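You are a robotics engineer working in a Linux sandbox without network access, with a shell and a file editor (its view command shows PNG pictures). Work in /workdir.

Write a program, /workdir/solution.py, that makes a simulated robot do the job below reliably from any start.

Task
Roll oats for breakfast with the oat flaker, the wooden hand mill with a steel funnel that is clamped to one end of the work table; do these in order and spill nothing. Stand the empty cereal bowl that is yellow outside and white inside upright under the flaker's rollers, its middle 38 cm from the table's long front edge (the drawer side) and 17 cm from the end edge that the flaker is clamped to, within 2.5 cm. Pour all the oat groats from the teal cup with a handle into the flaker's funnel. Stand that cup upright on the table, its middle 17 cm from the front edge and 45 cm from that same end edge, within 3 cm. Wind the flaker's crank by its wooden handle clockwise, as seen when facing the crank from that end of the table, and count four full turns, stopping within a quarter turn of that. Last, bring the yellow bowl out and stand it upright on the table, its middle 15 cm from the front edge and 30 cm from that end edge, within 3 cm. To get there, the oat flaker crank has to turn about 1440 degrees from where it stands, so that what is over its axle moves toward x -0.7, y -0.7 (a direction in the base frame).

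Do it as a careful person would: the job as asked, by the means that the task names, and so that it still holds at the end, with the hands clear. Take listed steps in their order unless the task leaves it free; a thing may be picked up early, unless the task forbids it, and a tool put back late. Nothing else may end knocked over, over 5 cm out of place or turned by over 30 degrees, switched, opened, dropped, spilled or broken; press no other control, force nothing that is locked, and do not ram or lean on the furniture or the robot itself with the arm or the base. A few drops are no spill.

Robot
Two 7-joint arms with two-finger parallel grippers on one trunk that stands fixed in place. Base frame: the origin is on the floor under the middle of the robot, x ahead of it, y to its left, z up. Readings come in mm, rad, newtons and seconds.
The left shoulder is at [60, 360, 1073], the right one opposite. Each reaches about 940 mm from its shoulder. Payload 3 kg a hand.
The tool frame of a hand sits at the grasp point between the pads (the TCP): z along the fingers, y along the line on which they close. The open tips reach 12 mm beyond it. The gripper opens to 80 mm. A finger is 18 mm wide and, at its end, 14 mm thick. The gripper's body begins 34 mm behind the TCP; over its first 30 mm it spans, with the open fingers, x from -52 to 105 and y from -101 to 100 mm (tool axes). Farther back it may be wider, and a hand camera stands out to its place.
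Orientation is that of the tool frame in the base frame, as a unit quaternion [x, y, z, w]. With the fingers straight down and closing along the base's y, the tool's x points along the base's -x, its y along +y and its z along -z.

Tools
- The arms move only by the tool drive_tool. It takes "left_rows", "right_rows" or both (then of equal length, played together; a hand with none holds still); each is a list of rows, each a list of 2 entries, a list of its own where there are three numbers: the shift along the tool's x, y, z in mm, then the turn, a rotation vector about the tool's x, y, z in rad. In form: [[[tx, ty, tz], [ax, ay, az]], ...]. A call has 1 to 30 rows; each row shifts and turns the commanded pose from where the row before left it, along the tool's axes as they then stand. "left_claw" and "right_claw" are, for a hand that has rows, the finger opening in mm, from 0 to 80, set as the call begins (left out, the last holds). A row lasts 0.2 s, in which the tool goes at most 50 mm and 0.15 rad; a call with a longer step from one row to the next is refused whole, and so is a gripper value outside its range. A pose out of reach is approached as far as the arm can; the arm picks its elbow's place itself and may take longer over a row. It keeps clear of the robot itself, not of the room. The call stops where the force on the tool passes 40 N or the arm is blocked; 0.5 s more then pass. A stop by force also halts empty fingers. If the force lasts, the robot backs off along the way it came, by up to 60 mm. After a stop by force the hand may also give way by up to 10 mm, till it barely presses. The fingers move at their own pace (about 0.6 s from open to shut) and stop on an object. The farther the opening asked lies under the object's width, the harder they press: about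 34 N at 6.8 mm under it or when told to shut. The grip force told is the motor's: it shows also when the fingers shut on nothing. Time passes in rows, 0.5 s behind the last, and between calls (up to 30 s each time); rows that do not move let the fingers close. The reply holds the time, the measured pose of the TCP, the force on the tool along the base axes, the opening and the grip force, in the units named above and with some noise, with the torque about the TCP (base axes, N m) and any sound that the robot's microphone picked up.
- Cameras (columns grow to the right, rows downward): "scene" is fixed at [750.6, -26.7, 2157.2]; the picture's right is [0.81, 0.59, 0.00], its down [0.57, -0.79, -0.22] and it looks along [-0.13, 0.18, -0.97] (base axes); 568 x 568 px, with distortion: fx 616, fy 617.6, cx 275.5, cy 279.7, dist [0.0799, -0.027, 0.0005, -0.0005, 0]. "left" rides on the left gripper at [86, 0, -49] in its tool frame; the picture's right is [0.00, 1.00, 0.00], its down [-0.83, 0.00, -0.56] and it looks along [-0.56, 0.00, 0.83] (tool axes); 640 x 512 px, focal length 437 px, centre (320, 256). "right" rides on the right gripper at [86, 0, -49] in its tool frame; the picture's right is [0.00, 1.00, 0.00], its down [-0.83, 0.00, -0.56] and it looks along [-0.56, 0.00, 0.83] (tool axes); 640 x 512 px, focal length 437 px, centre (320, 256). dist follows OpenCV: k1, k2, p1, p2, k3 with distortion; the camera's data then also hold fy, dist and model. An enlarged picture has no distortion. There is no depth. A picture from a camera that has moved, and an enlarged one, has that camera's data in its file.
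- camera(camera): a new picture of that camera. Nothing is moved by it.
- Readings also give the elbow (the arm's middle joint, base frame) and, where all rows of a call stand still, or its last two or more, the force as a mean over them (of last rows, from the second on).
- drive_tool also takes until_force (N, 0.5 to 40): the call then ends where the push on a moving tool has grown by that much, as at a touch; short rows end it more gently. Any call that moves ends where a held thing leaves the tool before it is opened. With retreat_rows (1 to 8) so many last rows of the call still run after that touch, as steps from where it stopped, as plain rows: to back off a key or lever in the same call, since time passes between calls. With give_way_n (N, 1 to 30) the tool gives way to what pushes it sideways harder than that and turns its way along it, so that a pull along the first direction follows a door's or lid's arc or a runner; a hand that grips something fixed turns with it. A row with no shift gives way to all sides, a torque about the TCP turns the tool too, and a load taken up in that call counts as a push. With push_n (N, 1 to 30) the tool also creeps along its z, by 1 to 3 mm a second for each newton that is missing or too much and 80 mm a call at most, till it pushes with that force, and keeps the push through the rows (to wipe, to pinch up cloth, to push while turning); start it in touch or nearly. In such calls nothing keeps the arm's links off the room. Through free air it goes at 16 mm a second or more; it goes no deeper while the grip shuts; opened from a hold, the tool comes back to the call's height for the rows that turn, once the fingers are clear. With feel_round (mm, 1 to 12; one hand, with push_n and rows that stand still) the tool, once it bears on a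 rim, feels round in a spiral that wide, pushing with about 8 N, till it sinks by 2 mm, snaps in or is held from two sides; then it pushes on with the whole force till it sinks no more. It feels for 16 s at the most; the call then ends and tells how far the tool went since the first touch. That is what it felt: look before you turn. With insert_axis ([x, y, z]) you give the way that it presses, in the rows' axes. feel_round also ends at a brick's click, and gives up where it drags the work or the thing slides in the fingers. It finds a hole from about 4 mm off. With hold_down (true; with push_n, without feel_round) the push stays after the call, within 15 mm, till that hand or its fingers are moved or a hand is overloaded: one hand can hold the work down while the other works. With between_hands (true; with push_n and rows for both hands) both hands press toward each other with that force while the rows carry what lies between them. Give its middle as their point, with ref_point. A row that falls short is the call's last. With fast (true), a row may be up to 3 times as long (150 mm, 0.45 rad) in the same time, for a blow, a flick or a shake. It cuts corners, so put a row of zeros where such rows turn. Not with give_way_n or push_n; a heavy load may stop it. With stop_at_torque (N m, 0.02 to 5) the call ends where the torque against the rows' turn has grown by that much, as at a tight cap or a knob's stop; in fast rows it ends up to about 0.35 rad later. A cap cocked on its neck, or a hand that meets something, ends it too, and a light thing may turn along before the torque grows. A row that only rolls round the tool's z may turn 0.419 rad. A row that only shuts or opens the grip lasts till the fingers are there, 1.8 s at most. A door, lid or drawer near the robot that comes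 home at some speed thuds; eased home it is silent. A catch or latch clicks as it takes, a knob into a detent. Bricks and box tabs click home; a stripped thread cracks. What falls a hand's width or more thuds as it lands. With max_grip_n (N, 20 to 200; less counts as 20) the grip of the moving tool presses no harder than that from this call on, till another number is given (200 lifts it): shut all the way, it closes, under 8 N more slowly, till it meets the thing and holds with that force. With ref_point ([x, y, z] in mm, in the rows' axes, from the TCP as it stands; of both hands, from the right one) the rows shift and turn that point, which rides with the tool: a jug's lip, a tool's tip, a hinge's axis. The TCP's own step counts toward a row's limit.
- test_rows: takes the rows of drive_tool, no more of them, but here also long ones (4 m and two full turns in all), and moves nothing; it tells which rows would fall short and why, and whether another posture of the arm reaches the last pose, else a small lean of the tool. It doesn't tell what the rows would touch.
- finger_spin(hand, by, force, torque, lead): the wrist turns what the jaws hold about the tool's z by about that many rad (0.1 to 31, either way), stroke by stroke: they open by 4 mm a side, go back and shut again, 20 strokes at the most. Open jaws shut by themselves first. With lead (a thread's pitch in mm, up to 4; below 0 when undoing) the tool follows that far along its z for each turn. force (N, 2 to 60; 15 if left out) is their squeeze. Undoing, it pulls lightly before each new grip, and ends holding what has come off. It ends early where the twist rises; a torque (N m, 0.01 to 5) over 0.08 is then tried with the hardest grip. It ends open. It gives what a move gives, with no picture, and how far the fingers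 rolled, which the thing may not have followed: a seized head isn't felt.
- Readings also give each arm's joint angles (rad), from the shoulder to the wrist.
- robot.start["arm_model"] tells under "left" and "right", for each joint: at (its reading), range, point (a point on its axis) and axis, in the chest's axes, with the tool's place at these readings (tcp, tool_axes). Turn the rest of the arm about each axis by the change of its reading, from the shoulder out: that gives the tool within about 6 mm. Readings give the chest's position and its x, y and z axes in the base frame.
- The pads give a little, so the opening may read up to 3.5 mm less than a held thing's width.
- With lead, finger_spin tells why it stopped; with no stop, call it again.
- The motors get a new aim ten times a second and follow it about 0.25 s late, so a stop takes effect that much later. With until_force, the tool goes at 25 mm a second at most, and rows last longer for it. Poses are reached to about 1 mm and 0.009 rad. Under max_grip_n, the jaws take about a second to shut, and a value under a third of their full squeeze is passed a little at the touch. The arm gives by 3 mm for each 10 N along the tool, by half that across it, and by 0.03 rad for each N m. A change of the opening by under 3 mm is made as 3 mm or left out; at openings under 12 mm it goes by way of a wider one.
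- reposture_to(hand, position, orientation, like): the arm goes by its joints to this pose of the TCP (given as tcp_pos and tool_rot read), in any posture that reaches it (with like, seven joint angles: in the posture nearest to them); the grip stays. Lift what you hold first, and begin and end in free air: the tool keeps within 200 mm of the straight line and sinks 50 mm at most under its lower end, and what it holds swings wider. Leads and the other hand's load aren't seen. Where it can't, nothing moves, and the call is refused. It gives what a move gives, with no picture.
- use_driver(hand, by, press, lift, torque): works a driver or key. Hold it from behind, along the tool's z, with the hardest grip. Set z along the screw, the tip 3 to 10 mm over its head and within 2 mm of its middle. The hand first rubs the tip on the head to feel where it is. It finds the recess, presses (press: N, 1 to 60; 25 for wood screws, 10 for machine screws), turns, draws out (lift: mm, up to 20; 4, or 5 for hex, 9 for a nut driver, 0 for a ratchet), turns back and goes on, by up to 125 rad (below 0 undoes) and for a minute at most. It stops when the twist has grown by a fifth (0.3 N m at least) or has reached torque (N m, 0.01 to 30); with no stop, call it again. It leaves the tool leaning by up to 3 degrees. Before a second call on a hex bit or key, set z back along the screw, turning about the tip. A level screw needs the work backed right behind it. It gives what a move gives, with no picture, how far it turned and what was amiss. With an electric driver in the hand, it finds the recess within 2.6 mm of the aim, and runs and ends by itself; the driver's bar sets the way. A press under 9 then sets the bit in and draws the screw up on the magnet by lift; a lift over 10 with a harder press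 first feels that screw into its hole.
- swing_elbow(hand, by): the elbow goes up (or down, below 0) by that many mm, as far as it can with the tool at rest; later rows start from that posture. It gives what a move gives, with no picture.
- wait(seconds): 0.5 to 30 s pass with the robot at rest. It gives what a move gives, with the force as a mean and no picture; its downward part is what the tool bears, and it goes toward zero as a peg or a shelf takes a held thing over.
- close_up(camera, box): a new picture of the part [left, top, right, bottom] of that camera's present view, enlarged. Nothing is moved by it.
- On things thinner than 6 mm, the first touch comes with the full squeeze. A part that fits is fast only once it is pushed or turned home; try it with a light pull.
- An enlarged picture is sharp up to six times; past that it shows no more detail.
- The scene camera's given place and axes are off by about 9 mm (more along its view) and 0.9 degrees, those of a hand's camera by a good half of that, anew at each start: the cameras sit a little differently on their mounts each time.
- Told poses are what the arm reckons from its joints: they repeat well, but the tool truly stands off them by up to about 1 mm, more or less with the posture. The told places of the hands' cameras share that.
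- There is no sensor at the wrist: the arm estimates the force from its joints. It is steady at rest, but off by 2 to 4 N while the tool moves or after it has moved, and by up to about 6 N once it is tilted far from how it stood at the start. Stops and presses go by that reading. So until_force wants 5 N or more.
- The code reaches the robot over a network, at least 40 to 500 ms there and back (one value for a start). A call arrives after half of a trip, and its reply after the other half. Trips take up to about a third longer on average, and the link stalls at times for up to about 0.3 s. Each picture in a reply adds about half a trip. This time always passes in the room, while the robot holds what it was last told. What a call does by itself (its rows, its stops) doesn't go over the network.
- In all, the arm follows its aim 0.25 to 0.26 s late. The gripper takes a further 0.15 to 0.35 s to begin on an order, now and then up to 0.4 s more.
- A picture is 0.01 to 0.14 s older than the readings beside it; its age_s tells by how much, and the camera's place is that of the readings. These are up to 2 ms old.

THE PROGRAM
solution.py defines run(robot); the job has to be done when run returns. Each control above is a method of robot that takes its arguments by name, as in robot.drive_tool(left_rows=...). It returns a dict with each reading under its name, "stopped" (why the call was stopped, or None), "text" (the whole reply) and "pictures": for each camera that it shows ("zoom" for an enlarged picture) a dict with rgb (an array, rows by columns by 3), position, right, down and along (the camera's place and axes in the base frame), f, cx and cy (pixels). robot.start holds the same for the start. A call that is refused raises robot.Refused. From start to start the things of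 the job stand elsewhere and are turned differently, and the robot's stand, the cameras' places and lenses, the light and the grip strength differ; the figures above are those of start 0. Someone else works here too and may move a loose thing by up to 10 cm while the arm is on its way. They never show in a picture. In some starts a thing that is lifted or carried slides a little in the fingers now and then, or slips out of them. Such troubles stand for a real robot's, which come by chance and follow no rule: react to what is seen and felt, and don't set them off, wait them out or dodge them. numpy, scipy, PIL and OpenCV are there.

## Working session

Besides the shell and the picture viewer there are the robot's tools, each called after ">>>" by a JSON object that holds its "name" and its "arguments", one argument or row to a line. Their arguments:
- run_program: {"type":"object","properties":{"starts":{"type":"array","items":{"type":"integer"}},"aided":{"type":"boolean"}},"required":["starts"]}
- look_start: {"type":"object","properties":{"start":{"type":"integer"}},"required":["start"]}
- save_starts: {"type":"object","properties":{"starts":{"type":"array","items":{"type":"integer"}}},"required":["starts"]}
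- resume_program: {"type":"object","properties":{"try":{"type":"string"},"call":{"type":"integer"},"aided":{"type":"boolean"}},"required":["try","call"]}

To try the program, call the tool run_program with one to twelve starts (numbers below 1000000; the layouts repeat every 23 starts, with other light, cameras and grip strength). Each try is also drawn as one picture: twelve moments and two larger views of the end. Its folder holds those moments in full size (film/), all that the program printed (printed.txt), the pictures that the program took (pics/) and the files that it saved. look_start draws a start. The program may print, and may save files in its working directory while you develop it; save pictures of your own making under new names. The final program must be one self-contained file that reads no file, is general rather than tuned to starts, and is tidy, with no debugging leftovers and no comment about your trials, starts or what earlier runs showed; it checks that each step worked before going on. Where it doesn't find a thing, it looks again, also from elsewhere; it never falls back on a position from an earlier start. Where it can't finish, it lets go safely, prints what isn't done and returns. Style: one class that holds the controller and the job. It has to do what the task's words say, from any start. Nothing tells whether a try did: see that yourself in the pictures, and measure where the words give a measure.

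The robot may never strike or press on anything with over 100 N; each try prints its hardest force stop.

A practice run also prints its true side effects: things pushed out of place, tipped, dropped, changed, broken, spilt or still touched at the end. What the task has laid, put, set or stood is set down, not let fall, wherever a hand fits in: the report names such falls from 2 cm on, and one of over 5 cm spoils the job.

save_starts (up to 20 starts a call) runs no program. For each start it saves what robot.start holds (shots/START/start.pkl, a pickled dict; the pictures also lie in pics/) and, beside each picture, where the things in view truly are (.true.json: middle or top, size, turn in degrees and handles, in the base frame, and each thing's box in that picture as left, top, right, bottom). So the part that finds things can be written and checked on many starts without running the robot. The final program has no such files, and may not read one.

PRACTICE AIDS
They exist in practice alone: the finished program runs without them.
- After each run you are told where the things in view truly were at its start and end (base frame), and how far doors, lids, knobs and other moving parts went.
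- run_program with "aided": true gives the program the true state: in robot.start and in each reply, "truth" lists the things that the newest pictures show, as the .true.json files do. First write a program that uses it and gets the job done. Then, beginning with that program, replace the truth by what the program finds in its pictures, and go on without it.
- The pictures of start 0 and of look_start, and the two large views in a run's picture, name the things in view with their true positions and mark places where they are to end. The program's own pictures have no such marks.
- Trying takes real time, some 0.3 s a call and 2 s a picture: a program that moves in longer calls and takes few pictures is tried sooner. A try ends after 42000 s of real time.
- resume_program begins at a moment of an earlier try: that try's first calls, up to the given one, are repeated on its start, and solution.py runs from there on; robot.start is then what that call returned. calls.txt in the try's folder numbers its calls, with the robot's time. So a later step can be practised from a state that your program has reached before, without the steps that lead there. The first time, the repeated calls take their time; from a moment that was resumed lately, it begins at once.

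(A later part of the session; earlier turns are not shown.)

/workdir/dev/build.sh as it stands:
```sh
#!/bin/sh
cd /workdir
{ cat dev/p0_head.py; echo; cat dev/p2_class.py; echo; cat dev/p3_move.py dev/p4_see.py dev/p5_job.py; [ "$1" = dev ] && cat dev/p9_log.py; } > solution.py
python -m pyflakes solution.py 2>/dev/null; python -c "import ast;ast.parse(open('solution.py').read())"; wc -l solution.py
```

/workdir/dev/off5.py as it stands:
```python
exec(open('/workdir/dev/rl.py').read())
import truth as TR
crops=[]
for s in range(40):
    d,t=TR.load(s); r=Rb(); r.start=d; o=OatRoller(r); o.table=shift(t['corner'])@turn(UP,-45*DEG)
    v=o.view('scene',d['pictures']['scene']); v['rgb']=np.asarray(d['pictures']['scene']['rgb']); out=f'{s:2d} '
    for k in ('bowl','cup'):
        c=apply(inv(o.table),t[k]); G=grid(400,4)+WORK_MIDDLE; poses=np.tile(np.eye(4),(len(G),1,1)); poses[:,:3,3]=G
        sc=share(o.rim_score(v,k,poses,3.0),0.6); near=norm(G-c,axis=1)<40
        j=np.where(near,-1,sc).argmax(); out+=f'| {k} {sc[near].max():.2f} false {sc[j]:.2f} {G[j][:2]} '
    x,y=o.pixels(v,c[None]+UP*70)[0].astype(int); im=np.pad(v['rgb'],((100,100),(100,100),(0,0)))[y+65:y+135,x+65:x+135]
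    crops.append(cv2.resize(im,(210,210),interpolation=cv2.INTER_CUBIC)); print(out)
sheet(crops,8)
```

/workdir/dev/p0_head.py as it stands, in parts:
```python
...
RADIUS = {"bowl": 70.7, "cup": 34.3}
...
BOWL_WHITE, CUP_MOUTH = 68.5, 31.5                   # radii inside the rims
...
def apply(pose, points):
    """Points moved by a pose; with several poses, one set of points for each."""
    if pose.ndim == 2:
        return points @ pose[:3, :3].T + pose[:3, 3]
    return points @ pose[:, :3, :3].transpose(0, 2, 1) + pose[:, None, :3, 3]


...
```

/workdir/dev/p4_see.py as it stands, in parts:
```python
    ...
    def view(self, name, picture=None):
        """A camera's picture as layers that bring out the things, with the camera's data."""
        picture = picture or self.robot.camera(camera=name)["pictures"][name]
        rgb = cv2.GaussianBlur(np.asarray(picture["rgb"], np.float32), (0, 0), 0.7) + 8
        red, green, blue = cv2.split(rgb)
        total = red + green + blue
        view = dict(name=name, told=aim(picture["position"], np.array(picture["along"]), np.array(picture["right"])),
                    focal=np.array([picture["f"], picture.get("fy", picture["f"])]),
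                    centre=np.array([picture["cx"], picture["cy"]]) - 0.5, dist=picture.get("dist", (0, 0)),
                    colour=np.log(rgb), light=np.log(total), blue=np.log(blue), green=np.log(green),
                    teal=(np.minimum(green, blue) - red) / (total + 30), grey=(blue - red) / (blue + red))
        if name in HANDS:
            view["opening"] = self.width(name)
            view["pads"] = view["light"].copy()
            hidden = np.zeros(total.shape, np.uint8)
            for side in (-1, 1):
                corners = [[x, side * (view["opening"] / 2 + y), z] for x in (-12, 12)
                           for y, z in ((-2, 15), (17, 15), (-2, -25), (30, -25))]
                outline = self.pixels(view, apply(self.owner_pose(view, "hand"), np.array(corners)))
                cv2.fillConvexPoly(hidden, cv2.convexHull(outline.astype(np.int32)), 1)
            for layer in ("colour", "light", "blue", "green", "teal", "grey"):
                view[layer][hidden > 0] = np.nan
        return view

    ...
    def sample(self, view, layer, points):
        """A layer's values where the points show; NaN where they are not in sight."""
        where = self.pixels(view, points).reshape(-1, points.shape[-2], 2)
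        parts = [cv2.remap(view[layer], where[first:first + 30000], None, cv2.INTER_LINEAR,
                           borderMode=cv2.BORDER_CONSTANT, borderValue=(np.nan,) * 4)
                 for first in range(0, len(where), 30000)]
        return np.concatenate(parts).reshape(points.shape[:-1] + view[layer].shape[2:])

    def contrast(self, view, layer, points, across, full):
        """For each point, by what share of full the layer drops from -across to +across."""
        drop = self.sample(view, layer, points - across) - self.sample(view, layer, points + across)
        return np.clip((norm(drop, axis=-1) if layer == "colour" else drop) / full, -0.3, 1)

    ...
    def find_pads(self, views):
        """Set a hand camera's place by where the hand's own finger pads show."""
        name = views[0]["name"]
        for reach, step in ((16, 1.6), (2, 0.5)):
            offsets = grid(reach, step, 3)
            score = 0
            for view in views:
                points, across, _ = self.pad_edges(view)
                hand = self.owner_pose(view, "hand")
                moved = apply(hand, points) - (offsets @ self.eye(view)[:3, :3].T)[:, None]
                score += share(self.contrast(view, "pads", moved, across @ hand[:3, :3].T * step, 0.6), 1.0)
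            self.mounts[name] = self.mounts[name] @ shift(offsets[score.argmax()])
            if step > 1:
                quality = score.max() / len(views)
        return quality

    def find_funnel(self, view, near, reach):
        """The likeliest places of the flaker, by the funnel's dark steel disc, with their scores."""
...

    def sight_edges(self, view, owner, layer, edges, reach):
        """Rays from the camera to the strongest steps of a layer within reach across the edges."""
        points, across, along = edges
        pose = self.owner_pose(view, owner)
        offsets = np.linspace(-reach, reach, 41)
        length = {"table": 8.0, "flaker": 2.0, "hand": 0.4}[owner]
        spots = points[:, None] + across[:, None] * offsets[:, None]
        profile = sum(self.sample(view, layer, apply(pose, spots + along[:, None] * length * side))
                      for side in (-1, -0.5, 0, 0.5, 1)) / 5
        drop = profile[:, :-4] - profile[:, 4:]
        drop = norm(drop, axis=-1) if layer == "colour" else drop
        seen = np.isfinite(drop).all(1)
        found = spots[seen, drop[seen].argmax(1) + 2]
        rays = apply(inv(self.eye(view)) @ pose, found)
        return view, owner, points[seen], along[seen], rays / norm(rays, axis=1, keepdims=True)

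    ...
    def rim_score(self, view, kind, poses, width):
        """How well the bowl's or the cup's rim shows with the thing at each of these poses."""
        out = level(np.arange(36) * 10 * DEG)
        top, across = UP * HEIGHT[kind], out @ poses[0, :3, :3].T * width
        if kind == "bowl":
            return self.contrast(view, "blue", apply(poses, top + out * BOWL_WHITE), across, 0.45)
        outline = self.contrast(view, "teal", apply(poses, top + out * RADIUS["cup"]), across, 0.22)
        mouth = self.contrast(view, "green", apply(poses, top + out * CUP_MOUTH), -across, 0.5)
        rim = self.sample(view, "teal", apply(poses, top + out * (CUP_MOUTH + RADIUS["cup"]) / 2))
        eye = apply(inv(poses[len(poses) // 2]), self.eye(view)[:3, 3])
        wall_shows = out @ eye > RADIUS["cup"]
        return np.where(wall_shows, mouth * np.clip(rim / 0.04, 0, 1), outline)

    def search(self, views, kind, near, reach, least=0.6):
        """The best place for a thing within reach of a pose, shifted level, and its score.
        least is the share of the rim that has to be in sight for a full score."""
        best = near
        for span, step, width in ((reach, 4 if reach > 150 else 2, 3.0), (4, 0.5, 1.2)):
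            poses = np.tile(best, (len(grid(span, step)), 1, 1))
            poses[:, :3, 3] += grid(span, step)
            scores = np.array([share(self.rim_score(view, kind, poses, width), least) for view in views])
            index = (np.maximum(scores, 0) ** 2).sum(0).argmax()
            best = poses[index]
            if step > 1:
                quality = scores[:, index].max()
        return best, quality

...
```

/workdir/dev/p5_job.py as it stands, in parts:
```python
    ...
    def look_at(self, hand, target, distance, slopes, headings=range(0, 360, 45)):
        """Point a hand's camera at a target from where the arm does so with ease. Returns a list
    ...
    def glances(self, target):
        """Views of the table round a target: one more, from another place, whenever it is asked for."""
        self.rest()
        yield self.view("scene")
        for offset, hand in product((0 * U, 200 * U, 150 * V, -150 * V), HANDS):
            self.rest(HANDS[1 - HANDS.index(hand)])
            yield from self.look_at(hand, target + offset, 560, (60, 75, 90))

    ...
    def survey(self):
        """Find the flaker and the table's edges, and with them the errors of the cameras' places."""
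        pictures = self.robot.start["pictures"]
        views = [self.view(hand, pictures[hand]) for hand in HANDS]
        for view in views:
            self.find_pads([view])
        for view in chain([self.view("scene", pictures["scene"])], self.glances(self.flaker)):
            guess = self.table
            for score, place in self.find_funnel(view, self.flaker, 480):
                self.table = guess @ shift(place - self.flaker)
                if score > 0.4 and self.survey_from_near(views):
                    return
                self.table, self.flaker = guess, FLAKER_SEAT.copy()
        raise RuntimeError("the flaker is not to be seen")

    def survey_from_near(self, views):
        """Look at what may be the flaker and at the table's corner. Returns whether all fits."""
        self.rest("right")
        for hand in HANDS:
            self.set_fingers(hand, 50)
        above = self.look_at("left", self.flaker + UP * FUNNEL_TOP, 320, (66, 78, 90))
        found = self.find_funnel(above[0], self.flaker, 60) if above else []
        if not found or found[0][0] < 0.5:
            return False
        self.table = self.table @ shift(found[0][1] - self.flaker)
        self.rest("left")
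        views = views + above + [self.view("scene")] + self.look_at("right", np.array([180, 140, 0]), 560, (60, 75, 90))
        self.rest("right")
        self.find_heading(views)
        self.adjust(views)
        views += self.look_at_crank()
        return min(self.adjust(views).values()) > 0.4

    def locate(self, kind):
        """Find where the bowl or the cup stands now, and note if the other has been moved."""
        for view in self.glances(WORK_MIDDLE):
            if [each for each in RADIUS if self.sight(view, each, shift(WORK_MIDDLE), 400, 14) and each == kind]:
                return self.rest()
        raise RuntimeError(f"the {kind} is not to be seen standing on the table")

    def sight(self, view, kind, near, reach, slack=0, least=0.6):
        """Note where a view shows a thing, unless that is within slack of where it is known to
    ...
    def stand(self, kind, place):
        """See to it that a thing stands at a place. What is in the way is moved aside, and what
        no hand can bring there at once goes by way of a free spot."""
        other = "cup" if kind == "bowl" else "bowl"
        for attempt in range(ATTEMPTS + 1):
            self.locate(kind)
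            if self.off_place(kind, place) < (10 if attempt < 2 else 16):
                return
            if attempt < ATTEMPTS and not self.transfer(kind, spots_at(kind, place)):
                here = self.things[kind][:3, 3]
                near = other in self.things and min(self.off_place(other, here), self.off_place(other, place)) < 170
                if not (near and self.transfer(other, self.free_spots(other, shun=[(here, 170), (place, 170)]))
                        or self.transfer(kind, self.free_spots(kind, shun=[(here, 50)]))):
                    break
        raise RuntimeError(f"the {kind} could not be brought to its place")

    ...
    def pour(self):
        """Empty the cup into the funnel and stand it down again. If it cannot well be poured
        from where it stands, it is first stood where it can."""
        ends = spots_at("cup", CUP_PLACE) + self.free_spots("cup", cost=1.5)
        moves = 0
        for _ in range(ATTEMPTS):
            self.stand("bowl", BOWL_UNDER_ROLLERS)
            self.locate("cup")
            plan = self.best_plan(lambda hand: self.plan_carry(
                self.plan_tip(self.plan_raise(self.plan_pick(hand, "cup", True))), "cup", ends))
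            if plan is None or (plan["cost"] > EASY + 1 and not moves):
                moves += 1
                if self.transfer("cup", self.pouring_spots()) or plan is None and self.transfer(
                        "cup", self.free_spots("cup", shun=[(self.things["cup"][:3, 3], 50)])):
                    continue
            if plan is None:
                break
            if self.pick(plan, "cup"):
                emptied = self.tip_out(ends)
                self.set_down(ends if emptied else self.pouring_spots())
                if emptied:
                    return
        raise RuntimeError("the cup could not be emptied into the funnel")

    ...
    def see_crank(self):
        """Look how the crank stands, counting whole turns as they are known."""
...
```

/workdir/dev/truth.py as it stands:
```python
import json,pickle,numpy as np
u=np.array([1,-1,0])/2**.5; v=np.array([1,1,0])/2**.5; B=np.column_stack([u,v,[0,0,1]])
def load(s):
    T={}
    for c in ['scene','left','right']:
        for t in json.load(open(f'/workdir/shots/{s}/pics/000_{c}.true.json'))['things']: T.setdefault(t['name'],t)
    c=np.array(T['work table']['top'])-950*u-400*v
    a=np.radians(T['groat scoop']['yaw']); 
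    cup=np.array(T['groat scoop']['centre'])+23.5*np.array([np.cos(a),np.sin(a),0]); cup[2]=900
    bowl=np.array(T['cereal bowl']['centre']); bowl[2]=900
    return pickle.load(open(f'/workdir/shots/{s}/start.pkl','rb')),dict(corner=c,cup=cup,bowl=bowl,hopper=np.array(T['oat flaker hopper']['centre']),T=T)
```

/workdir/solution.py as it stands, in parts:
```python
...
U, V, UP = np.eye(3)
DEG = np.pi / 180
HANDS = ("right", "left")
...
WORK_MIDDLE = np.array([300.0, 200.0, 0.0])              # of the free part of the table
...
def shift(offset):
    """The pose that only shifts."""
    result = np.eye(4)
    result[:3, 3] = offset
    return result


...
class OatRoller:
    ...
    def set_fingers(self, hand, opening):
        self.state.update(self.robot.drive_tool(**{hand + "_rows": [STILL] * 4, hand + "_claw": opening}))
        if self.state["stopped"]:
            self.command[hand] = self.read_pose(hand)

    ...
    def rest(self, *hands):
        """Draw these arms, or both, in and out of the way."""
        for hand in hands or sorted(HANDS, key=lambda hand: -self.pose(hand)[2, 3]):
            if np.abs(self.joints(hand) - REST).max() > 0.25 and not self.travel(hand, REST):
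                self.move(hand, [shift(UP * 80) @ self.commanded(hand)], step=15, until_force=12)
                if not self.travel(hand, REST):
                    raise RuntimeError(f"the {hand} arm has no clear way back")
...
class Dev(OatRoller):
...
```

View /tmp/m.png

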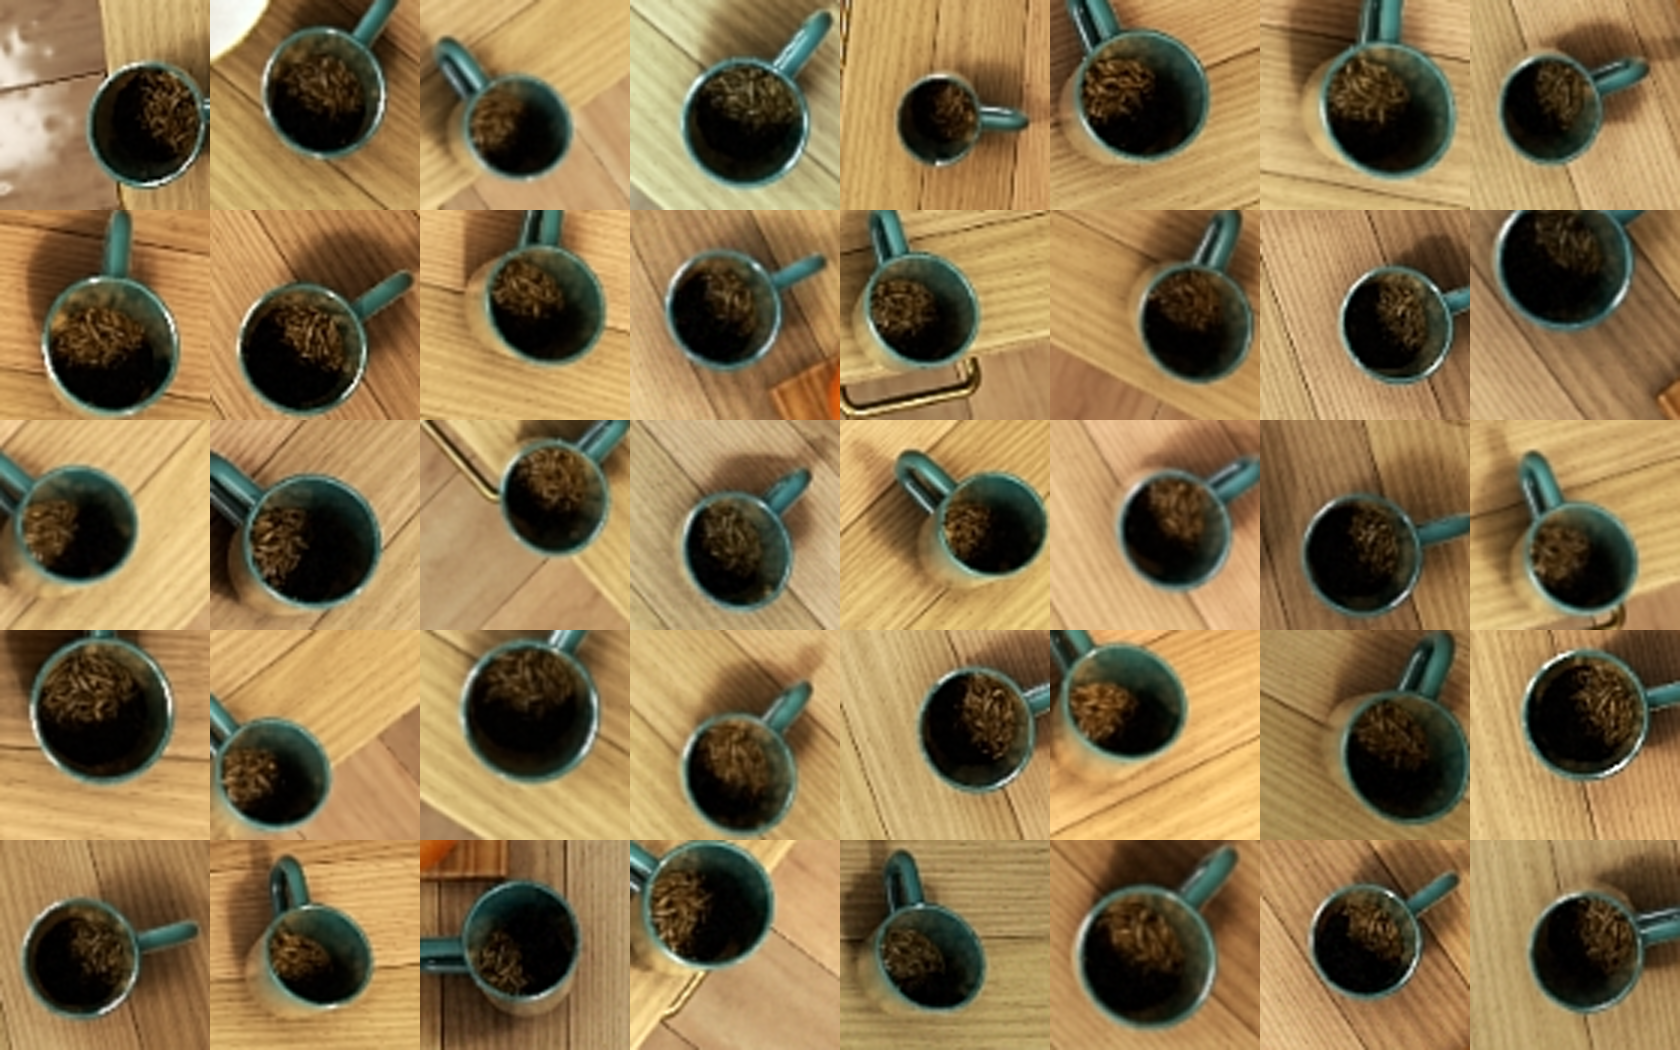

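```bash
cd /workdir; python - <<'EOF'
def rep(a,b):
    global s
    assert s.count(a)==1,(a,s.count(a)); s=s.replace(a,b)
p='dev/p4_see.py'; s=open(p).read()
a=s.index('        outline = self.contrast(view, "teal"'); b=s.index('    def search(')
s=s[:a]+'''        outline = self.contrast(view, "teal", apply(poses, top + out * RADIUS["cup"]), across, 0.22)
        mouth = self.contrast(view, "light", apply(poses, top + out * CUP_MOUTH), -across, 0.5)
        rim, around = (self.sample(view, "teal", apply(poses, top + out * radius)) for radius in (32.5, 45))
        mouth *= np.clip(np.maximum(rim / 0.04, (rim - around) / 0.12), 0, 1)
        return np.maximum(outline, mouth)

'''+s[b:]
rep(', green=np.log(green),',',')
rep('"blue", "green", "teal"','"blue", "teal"')
open(p,'w').write(s)
EOF
sed -i 's/for k in (.bowl.,.cup.):/for k in ("cup",):/; s/grid(400,4)/grid(400,3)/' dev/off5.py; OMP_NUM_THREADS=1 python dev/off5.py | paste - - 
```

```text
 0 | cup 0.91 false 0.35 [402.  62.] 	 1 | cup 0.94 false 0.29 [ 54. 386.] 
 2 | cup 0.89 false 0.30 [429.  62.] 	 3 | cup 0.96 false 0.30 [273. 128.] 
 4 | cup 0.83 false 0.29 [ 30. 419.] 	 5 | cup 0.87 false 0.32 [420. 215.] 
 6 | cup 0.86 false 0.29 [381. 173.] 	 7 | cup 0.89 false 0.29 [  3. 395.] 
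 8 | cup 0.89 false 0.30 [ 15. 458.] 	 9 | cup 0.90 false 0.30 [300. 251.] 
10 | cup 0.89 false 0.32 [ 36. 458.] 	11 | cup 0.89 false 0.36 [363. 305.] 
12 | cup 0.89 false 0.29 [375.  77.] 	13 | cup 0.87 false 0.30 [ 18. 437.] 
14 | cup 0.88 false 0.29 [384. 287.] 	15 | cup 0.94 false 0.36 [273. 296.] 
16 | cup 0.82 false 0.28 [492. 161.] 	17 | cup 0.89 false 0.30 [357. 167.] 
18 | cup 0.82 false 0.31 [432.  59.] 	19 | cup 0.89 false 0.28 [549. 176.] 
20 | cup 0.82 false 0.31 [564.  65.] 	21 | cup 0.92 false 0.28 [501. 233.] 
22 | cup 0.91 false 0.29 [ 36. 401.] 	23 | cup 0.88 false 0.29 [105. 437.] 
24 | cup 0.91 false 0.31 [246. 164.] 	25 | cup 0.90 false 0.73 [438.  20.] 
26 | cup 0.93 false 0.31 [207. 140.] 	27 | cup 0.83 false 0.31 [ 24. 440.] 
28 | cup 0.88 false 0.30 [ 90. -13.] 	29 | cup 0.84 false 0.33 [396. 158.] 
30 | cup 0.88 false 0.31 [567. 215.] 	31 | cup 0.88 false 0.34 [-24. 107.] 
32 | cup 0.89 false 0.29 [ 33. 389.] 	33 | cup 0.83 false 0.29 [555. 194.] 
34 | cup 0.91 false 0.37 [363. 314.] 	35 | cup 0.89 false 0.40 [378.  65.] 
36 | cup 0.88 false 0.30 [ 42. 374.] 	37 | cup 0.91 false 0.31 [ 15. 428.] 
38 | cup 0.91 false 0.31 [ 66. 425.] 	39 | cup 0.90 false 0.27 [465. 152.] 
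```

```bash
cd /workdir; python - <<'EOF'
def rep(a,b):
    global s
    assert s.count(a)==1,(a,s.count(a)); s=s.replace(a,b)
p='dev/p4_see.py'; s=open(p).read()
rep('for reach, step in ((16, 1.6), (2, 0.5)):','for reach, step in ((21, 1.6), (2, 0.5)):')
open(p,'w').write(s)
p='dev/p5_job.py'; s=open(p).read()
rep('''        views = [self.view(hand, pictures[hand]) for hand in HANDS]
        for view in views:
            self.find_pads([view])
''','''        views = []
        for hand in HANDS:
            wide = self.view(hand, pictures[hand])
            self.set_fingers(hand, 40)
            self.find_pads([wide, self.view(hand)])
            views.append(self.view(hand))
''')
rep('''        for hand in HANDS:
            self.set_fingers(hand, 50)
''','')
rep('self.find_funnel(above[0], self.flaker, 60)','self.find_funnel(above[0], self.flaker, 80)')
a=s.index('    def locate'); b=s.index('    def sight')
s=s[:a]+'''    def locate(self):
        """Find where the bowl and the cup stand now."""
        missing = list(RADIUS)
        for view in self.glances(WORK_MIDDLE):
            missing = [kind for kind in missing if not self.sight(view, kind, shift(WORK_MIDDLE), 400, slack=14)]
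            if not missing:
                return self.rest()
        raise RuntimeError(f"the {missing[0]} is not to be seen standing on the table")

'''+s[b:]
s=s.replace('self.locate(kind)','self.locate()').replace('            self.locate("cup")\n','')
rep('near = other in self.things and min(','near = min(')
open(p,'w').write(s)
EOF
cat > dev/p8_survey.py <<'EOF'

def _run(self):
    self.survey(); self.locate()
    for hand, kind in (('right', 'bowl'), ('right', 'cup'), ('left', 'bowl')):
        for v in self.look_at(hand, self.things[kind][:3, 3] + UP * 60, 200, (50, 70)):
            self.sight(v, kind, self.things[kind], 130)
        if kind != 'bowl': self.rest()
    self.see_crank()
    print({k: np.r_[m[:3, 3], Rotation.from_matrix(m[:3, :3]).as_rotvec() / DEG] for k, m in self.mounts.items()})
Dev.run = _run
EOF
sh dev/build.sh dev; cat dev/p8_survey.py >> solution.py
```

```text
1325 solution.py
```

>>> {"name": "run_program", "arguments": {
  "starts": [1,0,2,3,4,15,14,22],
  "aided": true
}}

```text
start 1: the program ran to its end; ended at 46 s after 34 calls; force stops 0; side effects: none; picture: runs/008_start1/film.png
truly, at the start (base frame, mm): cereal bowl middle [422.0, -84.0, 930.0], turned 42.0 degrees; work table top [1188.0, -438.0, 900.0], turned -45.0 degrees; groat scoop middle [521.0, -164.0, 935.0], turned -135.0 degrees; oat flaker hopper middle [573.0, 177.0, 1171.0], turned -135.0 degrees; oat flaker crank middle [475.0, 273.0, 1014.0], turned to 0.0 degrees (shut 0.0, open 360.0)
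truly, at the end (base frame, mm): cereal bowl middle [422.0, -84.0, 930.0], turned 42.0 degrees; work table top [1188.0, -438.0, 900.0], turned -45.0 degrees; groat scoop middle [521.0, -164.0, 935.0], turned -135.0 degrees; oat flaker hopper middle [573.0, 177.0, 1171.0], turned -135.0 degrees; oat flaker crank middle [475.0, 273.0, 1014.0], turned to 0.0 degrees (shut 0.0, open 360.0); porridge bowl middle [723.0, 281.0, 931.0], turned -57.0 degrees; lentils jar middle [801.0, 429.0, 975.0], turned -45.0 degrees; oats jar middle [879.0, 352.0, 975.0], turned -45.0 degrees
truly, parts that move: oat flaker crank turns from 0 (shut) to 360 (open) degrees: 0 at the start, 0 to 0 on the way, 0 at the end; left work table drawer slides from 0 (shut) to 429 (open) mm: 0 at the start, 0 to 0 on the way, 0 at the end
#6 t4 funnel scene [(0.53, [68.0, 320.0]), (0.26, [132.0, 356.0]), (0.13, [180.0, -4.0])]
#10 t10 funnel left [(0.85, [80.0, 392.0]), (0.19, [86.0, 432.0])]
#16 t17 adjust 5 {'table': 0.9, 'flaker': 0.96, 'hand': 0.99} [235.4 -50.6 900.1] -45.00 [ 79.4 398.1   0. ] TABLE ERR [2.5 0.4 0.1] 0.00 FLAKER ERR [ 1.9 -1.5  0.1]
#18 t19 adjust 6 {'table': 0.92, 'flaker': 0.89, 'hand': 0.99} [235.4 -50.4 898.8] -44.99 [ 79.5 398.1   0. ] TABLE ERR [ 2.4  0.5 -1.2] 0.01 FLAKER ERR [ 1.8 -1.4 -1.2]
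#20 t22 sight scene bowl True 0.80 (157.5,110.5,0.0 h0 t0.0)  TRUE [158.  108.7  30. ] h-93 t0 ERR [ 1.8  2.3 -1.4]
#20 t22 sight scene cup True 0.95 (281.5,101.5,0.0 h90 t0.0)  TRUE [284.6 122.1  35. ] h90 t0 ERR [-0.7  3.4 -1.2]
#22 t26 sight right bowl True 1.00 (158.0,107.5,0.0 h0 t0.0)  TRUE [158.  108.7  30. ] h-93 t0 ERR [ 2.3 -0.7 -1.4]
#24 t28 sight right cup True 0.90 (283.0,98.5,0.0 h92 t0.0)  TRUE [284.6 122.1  35. ] h90 t0 ERR [-0.1  0.4 -1.2]
#29 t37 sight left bowl True 0.95 (157.5,109.5,0.0 h0 t0.0)  TRUE [158.  108.7  30. ] h-93 t0 ERR [ 1.8  1.3 -1.4]
#34 t45 crank seen left 4.0 0.88 0.0
{'scene': array([ 0.2, -0.2, -6.9, -0.3, -0.1, -0. ]), 'right': array([-8.4, -5.8,  7.1, -0.3,  0.2, -0.1]), 'left': array([-2. , -3.3,  3. , -0.7,  0.2, -0.6])}
#34 t45 end 98s real

start 0: the program ran to its end; ended at 50 s after 34 calls; force stops 0; side effects: none; picture: runs/008_start0/film.png
truly, at the start (base frame, mm): cereal bowl middle [597.0, 35.0, 930.0], turned 152.0 degrees; work table top [1365.0, -332.0, 900.0], turned -45.0 degrees; groat scoop middle [715.0, -176.0, 935.0], turned -135.0 degrees; oat flaker hopper middle [750.0, 283.0, 1171.0], turned -135.0 degrees; oat flaker crank middle [652.0, 379.0, 1014.0], turned to 0.0 degrees (shut 0.0, open 360.0)
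truly, at the end (base frame, mm): cereal bowl middle [597.0, 35.0, 930.0], turned 152.0 degrees; work table top [1365.0, -332.0, 900.0], turned -45.0 degrees; groat scoop middle [715.0, -176.0, 935.0], turned -135.0 degrees; oat flaker hopper middle [750.0, 283.0, 1171.0], turned -135.0 degrees; oat flaker crank middle [652.0, 379.0, 1014.0], turned to 0.0 degrees (shut 0.0, open 360.0); porridge bowl middle [894.0, 393.0, 931.0], turned -58.0 degrees; lentils jar middle [972.0, 542.0, 975.0], turned -45.0 degrees
truly, parts that move: oat flaker crank turns from 0 (shut) to 360 (open) degrees: 0 at the start, 0 to 0 on the way, 0 at the end; left work table drawer slides from 0 (shut) to 429 (open) mm: 0 at the start, 0 to 0 on the way, 0 at the end
#6 t4 funnel scene [(0.72, [128.0, 532.0]), (0.4, [84.0, 128.0]), (0.37, [144.0, 64.0])]
#11 t13 funnel left [(0.92, [66.0, 384.0])]
#16 t20 adjust 5 {'table': 0.88, 'flaker': 0.91, 'hand': 0.99} [417.8  62.3 899.6] -44.63 [ 79.5 389.5   0. ] TABLE ERR [ 1.4  9.1 -0.4] 0.37 FLAKER ERR [-1.6 -0.9 -0.4]
#18 t23 adjust 6 {'table': 0.94, 'flaker': 0.87, 'hand': 0.98} [418.2  61.6 899.4] -44.54 [ 79.4 389.3   0. ] TABLE ERR [ 2.2  8.8 -0.6] 0.46 FLAKER ERR [-1.6 -1.3 -0.6]
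#20 t26 sight scene bowl True 0.95 (145.5,115.0,0.0 h0 t0.0)  TRUE [147.4 116.5  30. ] h17 t0 ERR [-0.7  8.5 -0.8]
#20 t26 sight scene cup True 0.90 (374.0,27.5,0.0 h90 t0.0)  TRUE [380.1  50.7  35. ] h90 t0 ERR [-4.3 12.1 -0.6]
#22 t30 sight right bowl True 0.95 (148.0,106.5,0.0 h0 t0.0)  TRUE [147.4 116.5  30. ] h17 t0 ERR [ 1.9  0.  -0.8]
#24 t32 sight right cup True 0.99 (378.5,17.0,0.0 h94 t0.0)  TRUE [380.1  50.7  35. ] h90 t0 ERR [-1.4  1.6 -0.6]
#29 t41 sight left bowl True 0.97 (144.0,104.5,0.0 h0 t0.0)  TRUE [147.4 116.5  30. ] h17 t0 ERR [-2.1 -2.  -0.8]
#34 t50 crank seen left 2.0 0.92 0.0
{'scene': array([-2.9, -1. , 20.7,  0.4, -0.5,  0.1]), 'right': array([ 3. , -2.9, -0.6, -0.2, -0.1,  0.4]), 'left': array([ 6.1, -5.5,  4.9, -0.2, -0.4, -0. ])}
#34 t50 end 104s real

start 2: the program ran to its end; ended at 54 s after 34 calls; force stops 0; side effects: none; picture: runs/008_start2/film.png
truly, at the start (base frame, mm): cereal bowl middle [491.0, 18.0, 930.0], turned 115.0 degrees; work table top [1259.0, -438.0, 900.0], turned -45.0 degrees; groat scoop middle [674.0, -358.0, 935.0], turned -135.0 degrees; oat flaker hopper middle [643.0, 177.0, 1171.0], turned -135.0 degrees; oat flaker crank middle [546.0, 273.0, 1014.0], turned to 0.0 degrees (shut 0.0, open 360.0)
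truly, at the end (base frame, mm): cereal bowl middle [491.0, 18.0, 930.0], turned 115.0 degrees; work table top [1259.0, -438.0, 900.0], turned -45.0 degrees; groat scoop middle [674.0, -358.0, 935.0], turned -135.0 degrees; oat flaker hopper middle [643.0, 177.0, 1171.0], turned -135.0 degrees; oat flaker crank middle [546.0, 273.0, 1014.0], turned to 0.0 degrees (shut 0.0, open 360.0); porridge bowl middle [790.0, 285.0, 931.0], turned -57.0 degrees; lentils jar middle [868.0, 434.0, 975.0], turned -45.0 degrees; oats jar middle [945.0, 356.0, 975.0], turned -45.0 degrees
truly, parts that move: oat flaker crank turns from 0 (shut) to 360 (open) degrees: 0 at the start, 0 to 0 on the way, 0 at the end; left work table drawer slides from 0 (shut) to 429 (open) mm: 0 at the start, 0 to 0 on the way, 0 at the end
#6 t5 funnel scene [(0.8, [104.0, 352.0]), (0.44, [520.0, 540.0]), (0.33, [436.0, 628.0])]
#10 t11 funnel left [(0.77, [90.0, 412.0])]
#16 t20 adjust 5 {'table': 0.85, 'flaker': 0.94, 'hand': 0.98} [308.5 -43.1 900.3] -44.77 [ 79.9 389.7   0. ] TABLE ERR [-1.4  7.1  0.3] 0.23 FLAKER ERR [-3.1 -2.9  0.3]
#18 t23 adjust 6 {'table': 0.86, 'flaker': 0.86, 'hand': 0.99} [308.5 -45.5 899.3] -44.82 [ 79.6 392.4   0. ] TABLE ERR [ 0.3  5.4 -0.7] 0.18 FLAKER ERR [-1.3 -1.9 -0.7]
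#20 t27 sight scene bowl True 0.97 (81.5,177.5,0.0 h0 t0.0)  TRUE [ 84.5 179.4  30. ] h-20 t0 ERR [-3.2  3.8 -0.9]
#20 t27 sight scene cup True 0.85 (470.5,21.5,0.0 h90 t0.0)  TRUE [479.8  42.9  35. ] h90 t0 ERR [-9.1  9.  -0.7]
#22 t31 sight right bowl True 0.93 (84.5,171.5,0.0 h0 t0.0)  TRUE [ 84.5 179.4  30. ] h-20 t0 ERR [-0.2 -2.2 -0.9]
#24 t34 sight right cup True 0.98 (478.5,13.0,0.0 h90 t0.0)  TRUE [479.8  42.9  35. ] h90 t0 ERR [-1.1  0.5 -0.7]
#29 t44 sight left bowl True 1.00 (85.5,175.0,0.0 h0 t0.0)  TRUE [ 84.5 179.4  30. ] h-20 t0 ERR [ 0.8  1.3 -0.9]
#34 t53 crank seen left 4.0 0.87 0.0
{'scene': array([ 4.2, -6.3, 17.8,  0.5, -0.2,  0.5]), 'right': array([-0.2,  1.2,  4.6,  0. ,  0.2,  0.2]), 'left': array([-0. , -2.7,  8.3,  0.1, -0.1, -0.1])}
#34 t53 end 107s real

start 3: the program ran to its end; ended at 45 s after 34 calls; force stops 0; side effects: none; picture: runs/008_start3/film.png
truly, at the start (base frame, mm): cereal bowl middle [415.0, -46.0, 930.0], turned -126.0 degrees; work table top [1188.0, -509.0, 900.0], turned -45.0 degrees; groat scoop middle [473.0, -222.0, 935.0], turned -135.0 degrees; oat flaker hopper middle [573.0, 106.0, 1171.0], turned -135.0 degrees; oat flaker crank middle [475.0, 202.0, 1014.0], turned to 0.0 degrees (shut 0.0, open 360.0)
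truly, at the end (base frame, mm): cereal bowl middle [415.0, -46.0, 930.0], turned -126.0 degrees; work table top [1188.0, -509.0, 900.0], turned -45.0 degrees; groat scoop middle [473.0, -222.0, 935.0], turned -135.0 degrees; oat flaker hopper middle [573.0, 106.0, 1171.0], turned -135.0 degrees; oat flaker crank middle [475.0, 202.0, 1014.0], turned to 0.0 degrees (shut 0.0, open 360.0); porridge bowl middle [721.0, 212.0, 931.0], turned -57.0 degrees; lentils jar middle [799.0, 361.0, 975.0], turned -45.0 degrees; oats jar middle [877.0, 283.0, 975.0], turned -45.0 degrees
truly, parts that move: oat flaker crank turns from 0 (shut) to 360 (open) degrees: 0 at the start, 0 to 0 on the way, 0 at the end; left work table drawer slides from 0 (shut) to 429 (open) mm: 0 at the start, 0 to 0 on the way, 0 at the end
#6 t4 funnel scene [(0.89, [124.0, 260.0]), (0.38, [20.0, -32.0]), (0.34, [124.0, 508.0])]
#10 t10 funnel left [(0.77, [70.0, 404.0]), (0.14, [80.0, 450.0])]
#16 t17 adjust 5 {'table': 0.88, 'flaker': 0.96, 'hand': 0.98} [ 235.6 -115.2  900.1] -45.03 [ 79.9 393.7   0. ] TABLE ERR [-1.9  5.   0.1] -0.03 FLAKER ERR [-1.8 -1.3  0.1]
#18 t20 adjust 6 {'table': 0.92, 'flaker': 0.87, 'hand': 0.98} [ 234.6 -120.3  898.6] -45.07 [ 79.2 399.1   0. ] TABLE ERR [ 1.   0.7 -1.4] -0.07 FLAKER ERR [ 0.7 -0.3 -1.4]
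#20 t23 sight scene bowl True 0.86 (76.5,181.0,0.0 h0 t0.0)  TRUE [ 76.  180.8  30. ] h99 t0 ERR [ 1.7  0.8 -1.6]
#20 t23 sight scene cup True 0.99 (240.5,76.0,0.0 h90 t0.0)  TRUE [241.5  97.4  35. ] h90 t0 ERR [ 0.2  2.5 -1.4]
#22 t26 sight right bowl True 0.97 (76.0,179.0,0.0 h0 t0.0)  TRUE [ 76.  180.8  30. ] h99 t0 ERR [ 1.2 -1.2 -1.6]
#23 t28 TRAVEL right True 0.24 look_at
#24 t28 sight right cup True 0.96 (240.5,72.5,0.0 h92 t0.0)  TRUE [241.5  97.4  35. ] h90 t0 ERR [-0.6 -1.  -1.4]
#29 t37 sight left bowl True 1.00 (75.5,183.5,0.0 h0 t0.0)  TRUE [ 76.  180.8  30. ] h99 t0 ERR [ 0.7  3.3 -1.6]
#34 t45 crank seen left 2.0 0.93 0.0
{'scene': array([ 2. , -5.5, -1.4,  0.2, -0.2,  0.1]), 'right': array([-5.2, -4.6,  6.3, -0.5,  0.1, -0.3]), 'left': array([  2.6,  -5.3, -10.8,  -0.5,  -0.3,  -0.1])}
#34 t45 end 96s real

start 4: the program ran to its end; ended at 63 s after 38 calls; force stops 0; side effects: none; picture: runs/008_start4/film.png
truly, at the start (base frame, mm): cereal bowl middle [680.0, -88.0, 930.0], turned 132.0 degrees; work table top [1400.0, -509.0, 900.0], turned -45.0 degrees; groat scoop middle [845.0, -359.0, 935.0], turned -135.0 degrees; oat flaker hopper middle [785.0, 106.0, 1171.0], turned -135.0 degrees; oat flaker crank middle [687.0, 202.0, 1014.0], turned to 0.0 degrees (shut 0.0, open 360.0)
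truly, at the end (base frame, mm): cereal bowl middle [680.0, -88.0, 930.0], turned 132.0 degrees; groat scoop middle [845.0, -359.0, 935.0], turned -135.0 degrees; oat flaker hopper middle [785.0, 106.0, 1171.0], turned -135.0 degrees; oat flaker crank middle [687.0, 202.0, 1014.0], turned to 0.0 degrees (shut 0.0, open 360.0); porridge bowl middle [933.0, 213.0, 931.0], turned -58.0 degrees; lentils jar middle [1010.0, 361.0, 975.0], turned -45.0 degrees; oats jar middle [1088.0, 284.0, 975.0], turned -45.0 degrees
truly, parts that move: oat flaker crank turns from 0 (shut) to 360 (open) degrees: 0 at the start, 0 to 0 on the way, 0 at the end; left work table drawer slides from 0 (shut) to 429 (open) mm: 0 at the start, 0 to 0 on the way, 0 at the end
#6 t5 funnel scene [(0.8, [280.0, 408.0]), (0.33, [180.0, -28.0]), (0.29, [332.0, 484.0])]
#13 t17 funnel left [(0.99, [68.0, 410.0]), (0.28, [48.0, 478.0])]
#19 t27 adjust 5 {'table': 0.94, 'flaker': 0.96, 'hand': 0.99} [ 445.8 -116.7  899.8] -45.14 [ 80.7 397.1   0. ] TABLE ERR [-2.1  2.6 -0.2] -0.14 FLAKER ERR [-0.5 -0.4 -0.2]
#21 t30 adjust 6 {'table': 0.98, 'flaker': 0.84, 'hand': 0.99} [ 446.  -118.3  898.8] -44.95 [ 80.1 397.2   0. ] TABLE ERR [-0.8  1.7 -1.2] 0.05 FLAKER ERR [-1.1 -1.  -1.2]
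#23 t34 sight scene bowl True 0.83 (143.5,189.5,0.0 h0 t0.0)  TRUE [143.2 188.6  30. ] h-3 t0 ERR [-0.7  2.8 -1.4]
#23 t34 sight scene cup True 0.82 (446.5,91.0,0.0 h90 t0.0)  TRUE [451.5 113.6  35. ] h90 t0 ERR [-5.9  3.  -1.2]
#25 t38 sight right bowl True 0.95 (144.0,185.5,0.0 h0 t0.0)  TRUE [143.2 188.6  30. ] h-3 t0 ERR [-0.2 -1.2 -1.4]
#27 t41 sight right cup True 1.00 (453.0,88.5,0.0 h90 t0.0)  TRUE [451.5 113.6  35. ] h90 t0 ERR [ 0.6  0.5 -1.2]
#33 t52 sight left bowl True 0.96 (142.0,187.0,0.0 h0 t0.0)  TRUE [143.2 188.6  30. ] h-3 t0 ERR [-2.2  0.3 -1.4]
#38 t63 crank seen left 0.0 0.82 0.0
{'scene': array([ 3.7, -1.3,  4.2,  0.5,  0.3, -0.2]), 'right': array([-1.9, -0.8,  7.3,  0.1,  0.1, -0.4]), 'left': array([ 4.1, -3.7, -1.4, -0.8, -0.1, -0.3])}
#38 t63 end 131s real

start 15: the program ran to its end; ended at 47 s after 34 calls; force stops 0; side effects: none; picture: runs/008_start15/film.png
truly, at the start (base frame, mm): cereal bowl middle [337.0, -57.0, 930.0], turned 31.0 degrees; work table top [1117.0, -509.0, 900.0], turned -45.0 degrees; groat scoop middle [589.0, -128.0, 935.0], turned -135.0 degrees; oat flaker hopper middle [502.0, 106.0, 1171.0], turned -135.0 degrees; oat flaker crank middle [404.0, 202.0, 1014.0], turned to 0.0 degrees (shut 0.0, open 360.0)
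truly, at the end (base frame, mm): cereal bowl middle [337.0, -57.0, 930.0], turned 31.0 degrees; work table top [1117.0, -509.0, 900.0], turned -45.0 degrees; groat scoop middle [589.0, -128.0, 935.0], turned -135.0 degrees; oat flaker hopper middle [502.0, 106.0, 1171.0], turned -135.0 degrees; oat flaker crank middle [404.0, 202.0, 1014.0], turned to 0.0 degrees (shut 0.0, open 360.0); porridge bowl middle [647.0, 216.0, 931.0], turned -58.0 degrees; lentils jar middle [725.0, 364.0, 975.0], turned -45.0 degrees; oats jar middle [803.0, 286.0, 975.0], turned -45.0 degrees
truly, parts that move: oat flaker crank turns from 0 (shut) to 360 (open) degrees: 0 at the start, 0 to 0 on the way, 0 at the end; left work table drawer slides from 0 (shut) to 429 (open) mm: 0 at the start, 0 to 0 on the way, 0 at the end
#6 t4 funnel scene [(0.75, [44.0, 220.0]), (0.29, [120.0, 464.0]), (0.19, [64.0, -20.0])]
#10 t10 funnel left [(0.88, [98.0, 400.0]), (0.37, [138.0, 362.0])]
#16 t16 adjust 5 {'table': 0.89, 'flaker': 0.81, 'hand': 0.96} [ 162.4 -121.7  899.9] -44.73 [ 79.  400.1   0. ] TABLE ERR [ 1.1 -1.1 -0.1] 0.27 FLAKER ERR [-1.7 -0.6 -0.1]
#18 t19 adjust 6 {'table': 0.95, 'flaker': 0.88, 'hand': 0.97} [ 162.9 -120.1  898.6] -44.86 [ 79.3 399.3   0. ] TABLE ERR [ 0.3  0.3 -1.4] 0.14 FLAKER ERR [-1.4 -0.2 -1.4]
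#20 t22 sight scene bowl True 0.87 (80.5,168.5,0.0 h0 t0.0)  TRUE [ 78.8 168.1  30. ] h-104 t0 ERR [ 1.6  0.9 -1.6]
#20 t22 sight scene cup True 0.97 (307.0,274.5,0.0 h90 t0.0)  TRUE [307.2 296.1  35. ] h90 t0 ERR [-0.6  3.  -1.4]
#22 t26 sight right bowl True 0.99 (79.0,167.0,0.0 h0 t0.0)  TRUE [ 78.8 168.1  30. ] h-104 t0 ERR [ 0.1 -0.6 -1.6]
#24 t28 sight right cup True 0.98 (306.0,272.5,0.0 h90 t0.0)  TRUE [307.2 296.1  35. ] h90 t0 ERR [-1.6  1.  -1.4]
#29 t37 sight left bowl True 1.00 (78.5,169.5,0.0 h0 t0.0)  TRUE [ 78.8 168.1  30. ] h-104 t0 ERR [-0.4  1.9 -1.6]
#34 t46 crank seen left 2.0 0.91 0.0
{'scene': array([ 5.5,  0.8,  2.6, -1.2,  0.2,  0.7]), 'right': array([-6.2, -1.9, -4.4, -0.1,  0.2, -0.2]), 'left': array([-2.6,  2.6,  0.6,  0.2, -0.4,  0.1])}
#34 t46 end 100s real

start 14: the program ran to its end; ended at 58 s after 38 calls; force stops 0; side effects: none; picture: runs/008_start14/film.png
truly, at the start (base frame, mm): cereal bowl middle [655.0, 109.0, 930.0], turned 153.0 degrees; work table top [1329.0, -297.0, 900.0], turned -45.0 degrees; groat scoop middle [794.0, 17.0, 935.0], turned -135.0 degrees; oat flaker hopper middle [714.0, 318.0, 1171.0], turned -135.0 degrees; oat flaker crank middle [616.0, 415.0, 1014.0], turned to 0.0 degrees (shut 0.0, open 360.0)
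truly, at the end (base frame, mm): cereal bowl middle [655.0, 109.0, 930.0], turned 153.0 degrees; groat scoop middle [794.0, 17.0, 935.0], turned -135.0 degrees; oat flaker hopper middle [714.0, 318.0, 1171.0], turned -135.0 degrees; oat flaker crank middle [616.0, 415.0, 1014.0], turned to 0.0 degrees (shut 0.0, open 360.0); porridge bowl middle [918.0, 369.0, 931.0], turned -57.0 degrees
truly, parts that move: oat flaker crank turns from 0 (shut) to 360 (open) degrees: 0 at the start, 0 to 0 on the way, 0 at the end; left work table drawer slides from 0 (shut) to 429 (open) mm: 0 at the start, 0 to 0 on the way, 0 at the end
#6 t5 funnel scene [(0.72, [80.0, 528.0]), (0.34, [112.0, 28.0]), (0.32, [364.0, 328.0])]
#12 t15 funnel left [(0.84, [66.0, 392.0]), (0.32, [108.0, 344.0])]
#18 t24 adjust 5 {'table': 0.93, 'flaker': 0.99, 'hand': 0.92} [376.2  91.9 899.8] -44.94 [ 78.7 399.8   0. ] TABLE ERR [ 1.3  1.3 -0.2] 0.06 FLAKER ERR [-0.5  1.2 -0.2]
#20 t27 adjust 6 {'table': 0.95, 'flaker': 0.87, 'hand': 0.94} [376.9  90.6 899.1] -44.74 [ 78.7 399.4   0. ] TABLE ERR [ 2.7  0.9 -0.9] 0.26 FLAKER ERR [-0.4  0.6 -0.9]
#22 t30 sight scene bowl True 0.92 (185.0,211.5,0.0 h0 t0.0)  TRUE [186.3 210.5  30. ] h18 t0 ERR [ 0.4  2.7 -1.1]
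#22 t30 sight scene cup True 0.87 (348.0,222.5,0.0 h90 t0.0)  TRUE [349.7 243.7  35. ] h90 t0 ERR [-0.1  4.7 -0.9]
#25 t35 sight right bowl True 0.99 (185.0,207.0,0.0 h0 t0.0)  TRUE [186.3 210.5  30. ] h18 t0 ERR [ 0.4 -1.8 -1.1]
#27 t38 sight right cup True 0.90 (348.5,218.0,0.0 h90 t0.0)  TRUE [349.7 243.7  35. ] h90 t0 ERR [ 0.4  0.2 -0.9]
#33 t49 sight left bowl True 0.98 (184.0,209.0,0.0 h0 t0.0)  TRUE [186.3 210.5  30. ] h18 t0 ERR [-0.6  0.2 -1.1]
#38 t58 crank seen left 1.0 0.90 0.0
{'scene': array([-0.5, -3. , -2.6,  0.1, -0.8, -0.3]), 'right': array([ -3.9, -10. ,   6.1,  -0.1,  -0.1,  -0.2]), 'left': array([ 0.1, -5. , -0.9,  0. , -0.4, -0.3])}
#38 t58 end 115s real

start 22: the program ran to its end; ended at 46 s after 33 calls; force stops 0; side effects: none; picture: runs/008_start22/film.png
truly, at the start (base frame, mm): cereal bowl middle [585.0, -176.0, 930.0], turned -131.0 degrees; work table top [1259.0, -509.0, 900.0], turned -45.0 degrees; groat scoop middle [731.0, -106.0, 935.0], turned -135.0 degrees; oat flaker hopper middle [643.0, 106.0, 1171.0], turned -135.0 degrees; oat flaker crank middle [546.0, 202.0, 1014.0], turned to 0.0 degrees (shut 0.0, open 360.0)
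truly, at the end (base frame, mm): cereal bowl middle [585.0, -176.0, 930.0], turned -131.0 degrees; groat scoop middle [731.0, -106.0, 935.0], turned -135.0 degrees; oat flaker hopper middle [643.0, 106.0, 1171.0], turned -135.0 degrees; oat flaker crank middle [546.0, 202.0, 1014.0], turned to 0.0 degrees (shut 0.0, open 360.0); porridge bowl middle [854.0, 150.0, 931.0], turned -58.0 degrees; lentils jar middle [932.0, 298.0, 975.0], turned -45.0 degrees
truly, parts that move: oat flaker crank turns from 0 (shut) to 360 (open) degrees: 0 at the start, 0 to 0 on the way, 0 at the end; left work table drawer slides from 0 (shut) to 429 (open) mm: 0 at the start, 0 to 0 on the way, 0 at the end
#6 t4 funnel scene [(0.94, [184.0, 304.0]), (0.45, [104.0, 4.0]), (0.33, [548.0, 160.0])]
#10 t10 funnel left [(0.83, [62.0, 412.0]), (0.23, [128.0, 344.0]), (0.22, [66.0, 456.0])]
#15 t16 adjust 5 {'table': 0.94, 'flaker': 0.86, 'hand': 0.98} [ 305.8 -120.   899.9] -44.91 [ 79.6 395.7   0. ] TABLE ERR [ 0.9  1.1 -0.1] 0.09 FLAKER ERR [-0.1 -3.1 -0.1]
#17 t19 adjust 6 {'table': 0.85, 'flaker': 0.83, 'hand': 0.98} [ 308.6 -116.4  898.5] -44.81 [ 80.2 392.    0. ] TABLE ERR [ 0.4  5.6 -1.5] 0.19 FLAKER ERR [-0.6 -2.1 -1.5]
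#19 t22 sight scene bowl True 0.88 (247.0,158.5,0.0 h0 t0.0)  TRUE [237.9 158.9  30. ] h94 t0 ERR [ 8.9  6.  -1.7]
#19 t22 sight scene cup True 0.90 (298.0,290.0,0.0 h90 t0.0)  TRUE [291.7 311.6  35. ] h90 t0 ERR [ 5.7  8.5 -1.5]
#21 t26 sight right bowl True 1.00 (238.5,150.5,0.0 h0 t0.0)  TRUE [237.9 158.9  30. ] h94 t0 ERR [ 0.5 -2.  -1.7]
#23 t28 sight right cup True 0.98 (292.5,282.5,0.0 h90 t0.0)  TRUE [291.7 311.6  35. ] h90 t0 ERR [ 0.2  0.9 -1.5]
#28 t36 sight left bowl True 0.95 (240.0,153.0,0.0 h0 t0.0)  TRUE [237.9 158.9  30. ] h94 t0 ERR [ 2.   0.5 -1.7]
#33 t46 crank seen left 4.0 0.91 0.0
{'scene': array([  0.4, -15.9,   3.3,  -0.2,   0.4,  -0.8]), 'right': array([ 2.7, -4.5, -6.2,  0.1, -0. ,  0.1]), 'left': array([ 2.7, -1.4,  2.8,  0.1,  0.3,  0.3])}
#33 t46 end 107s real
```

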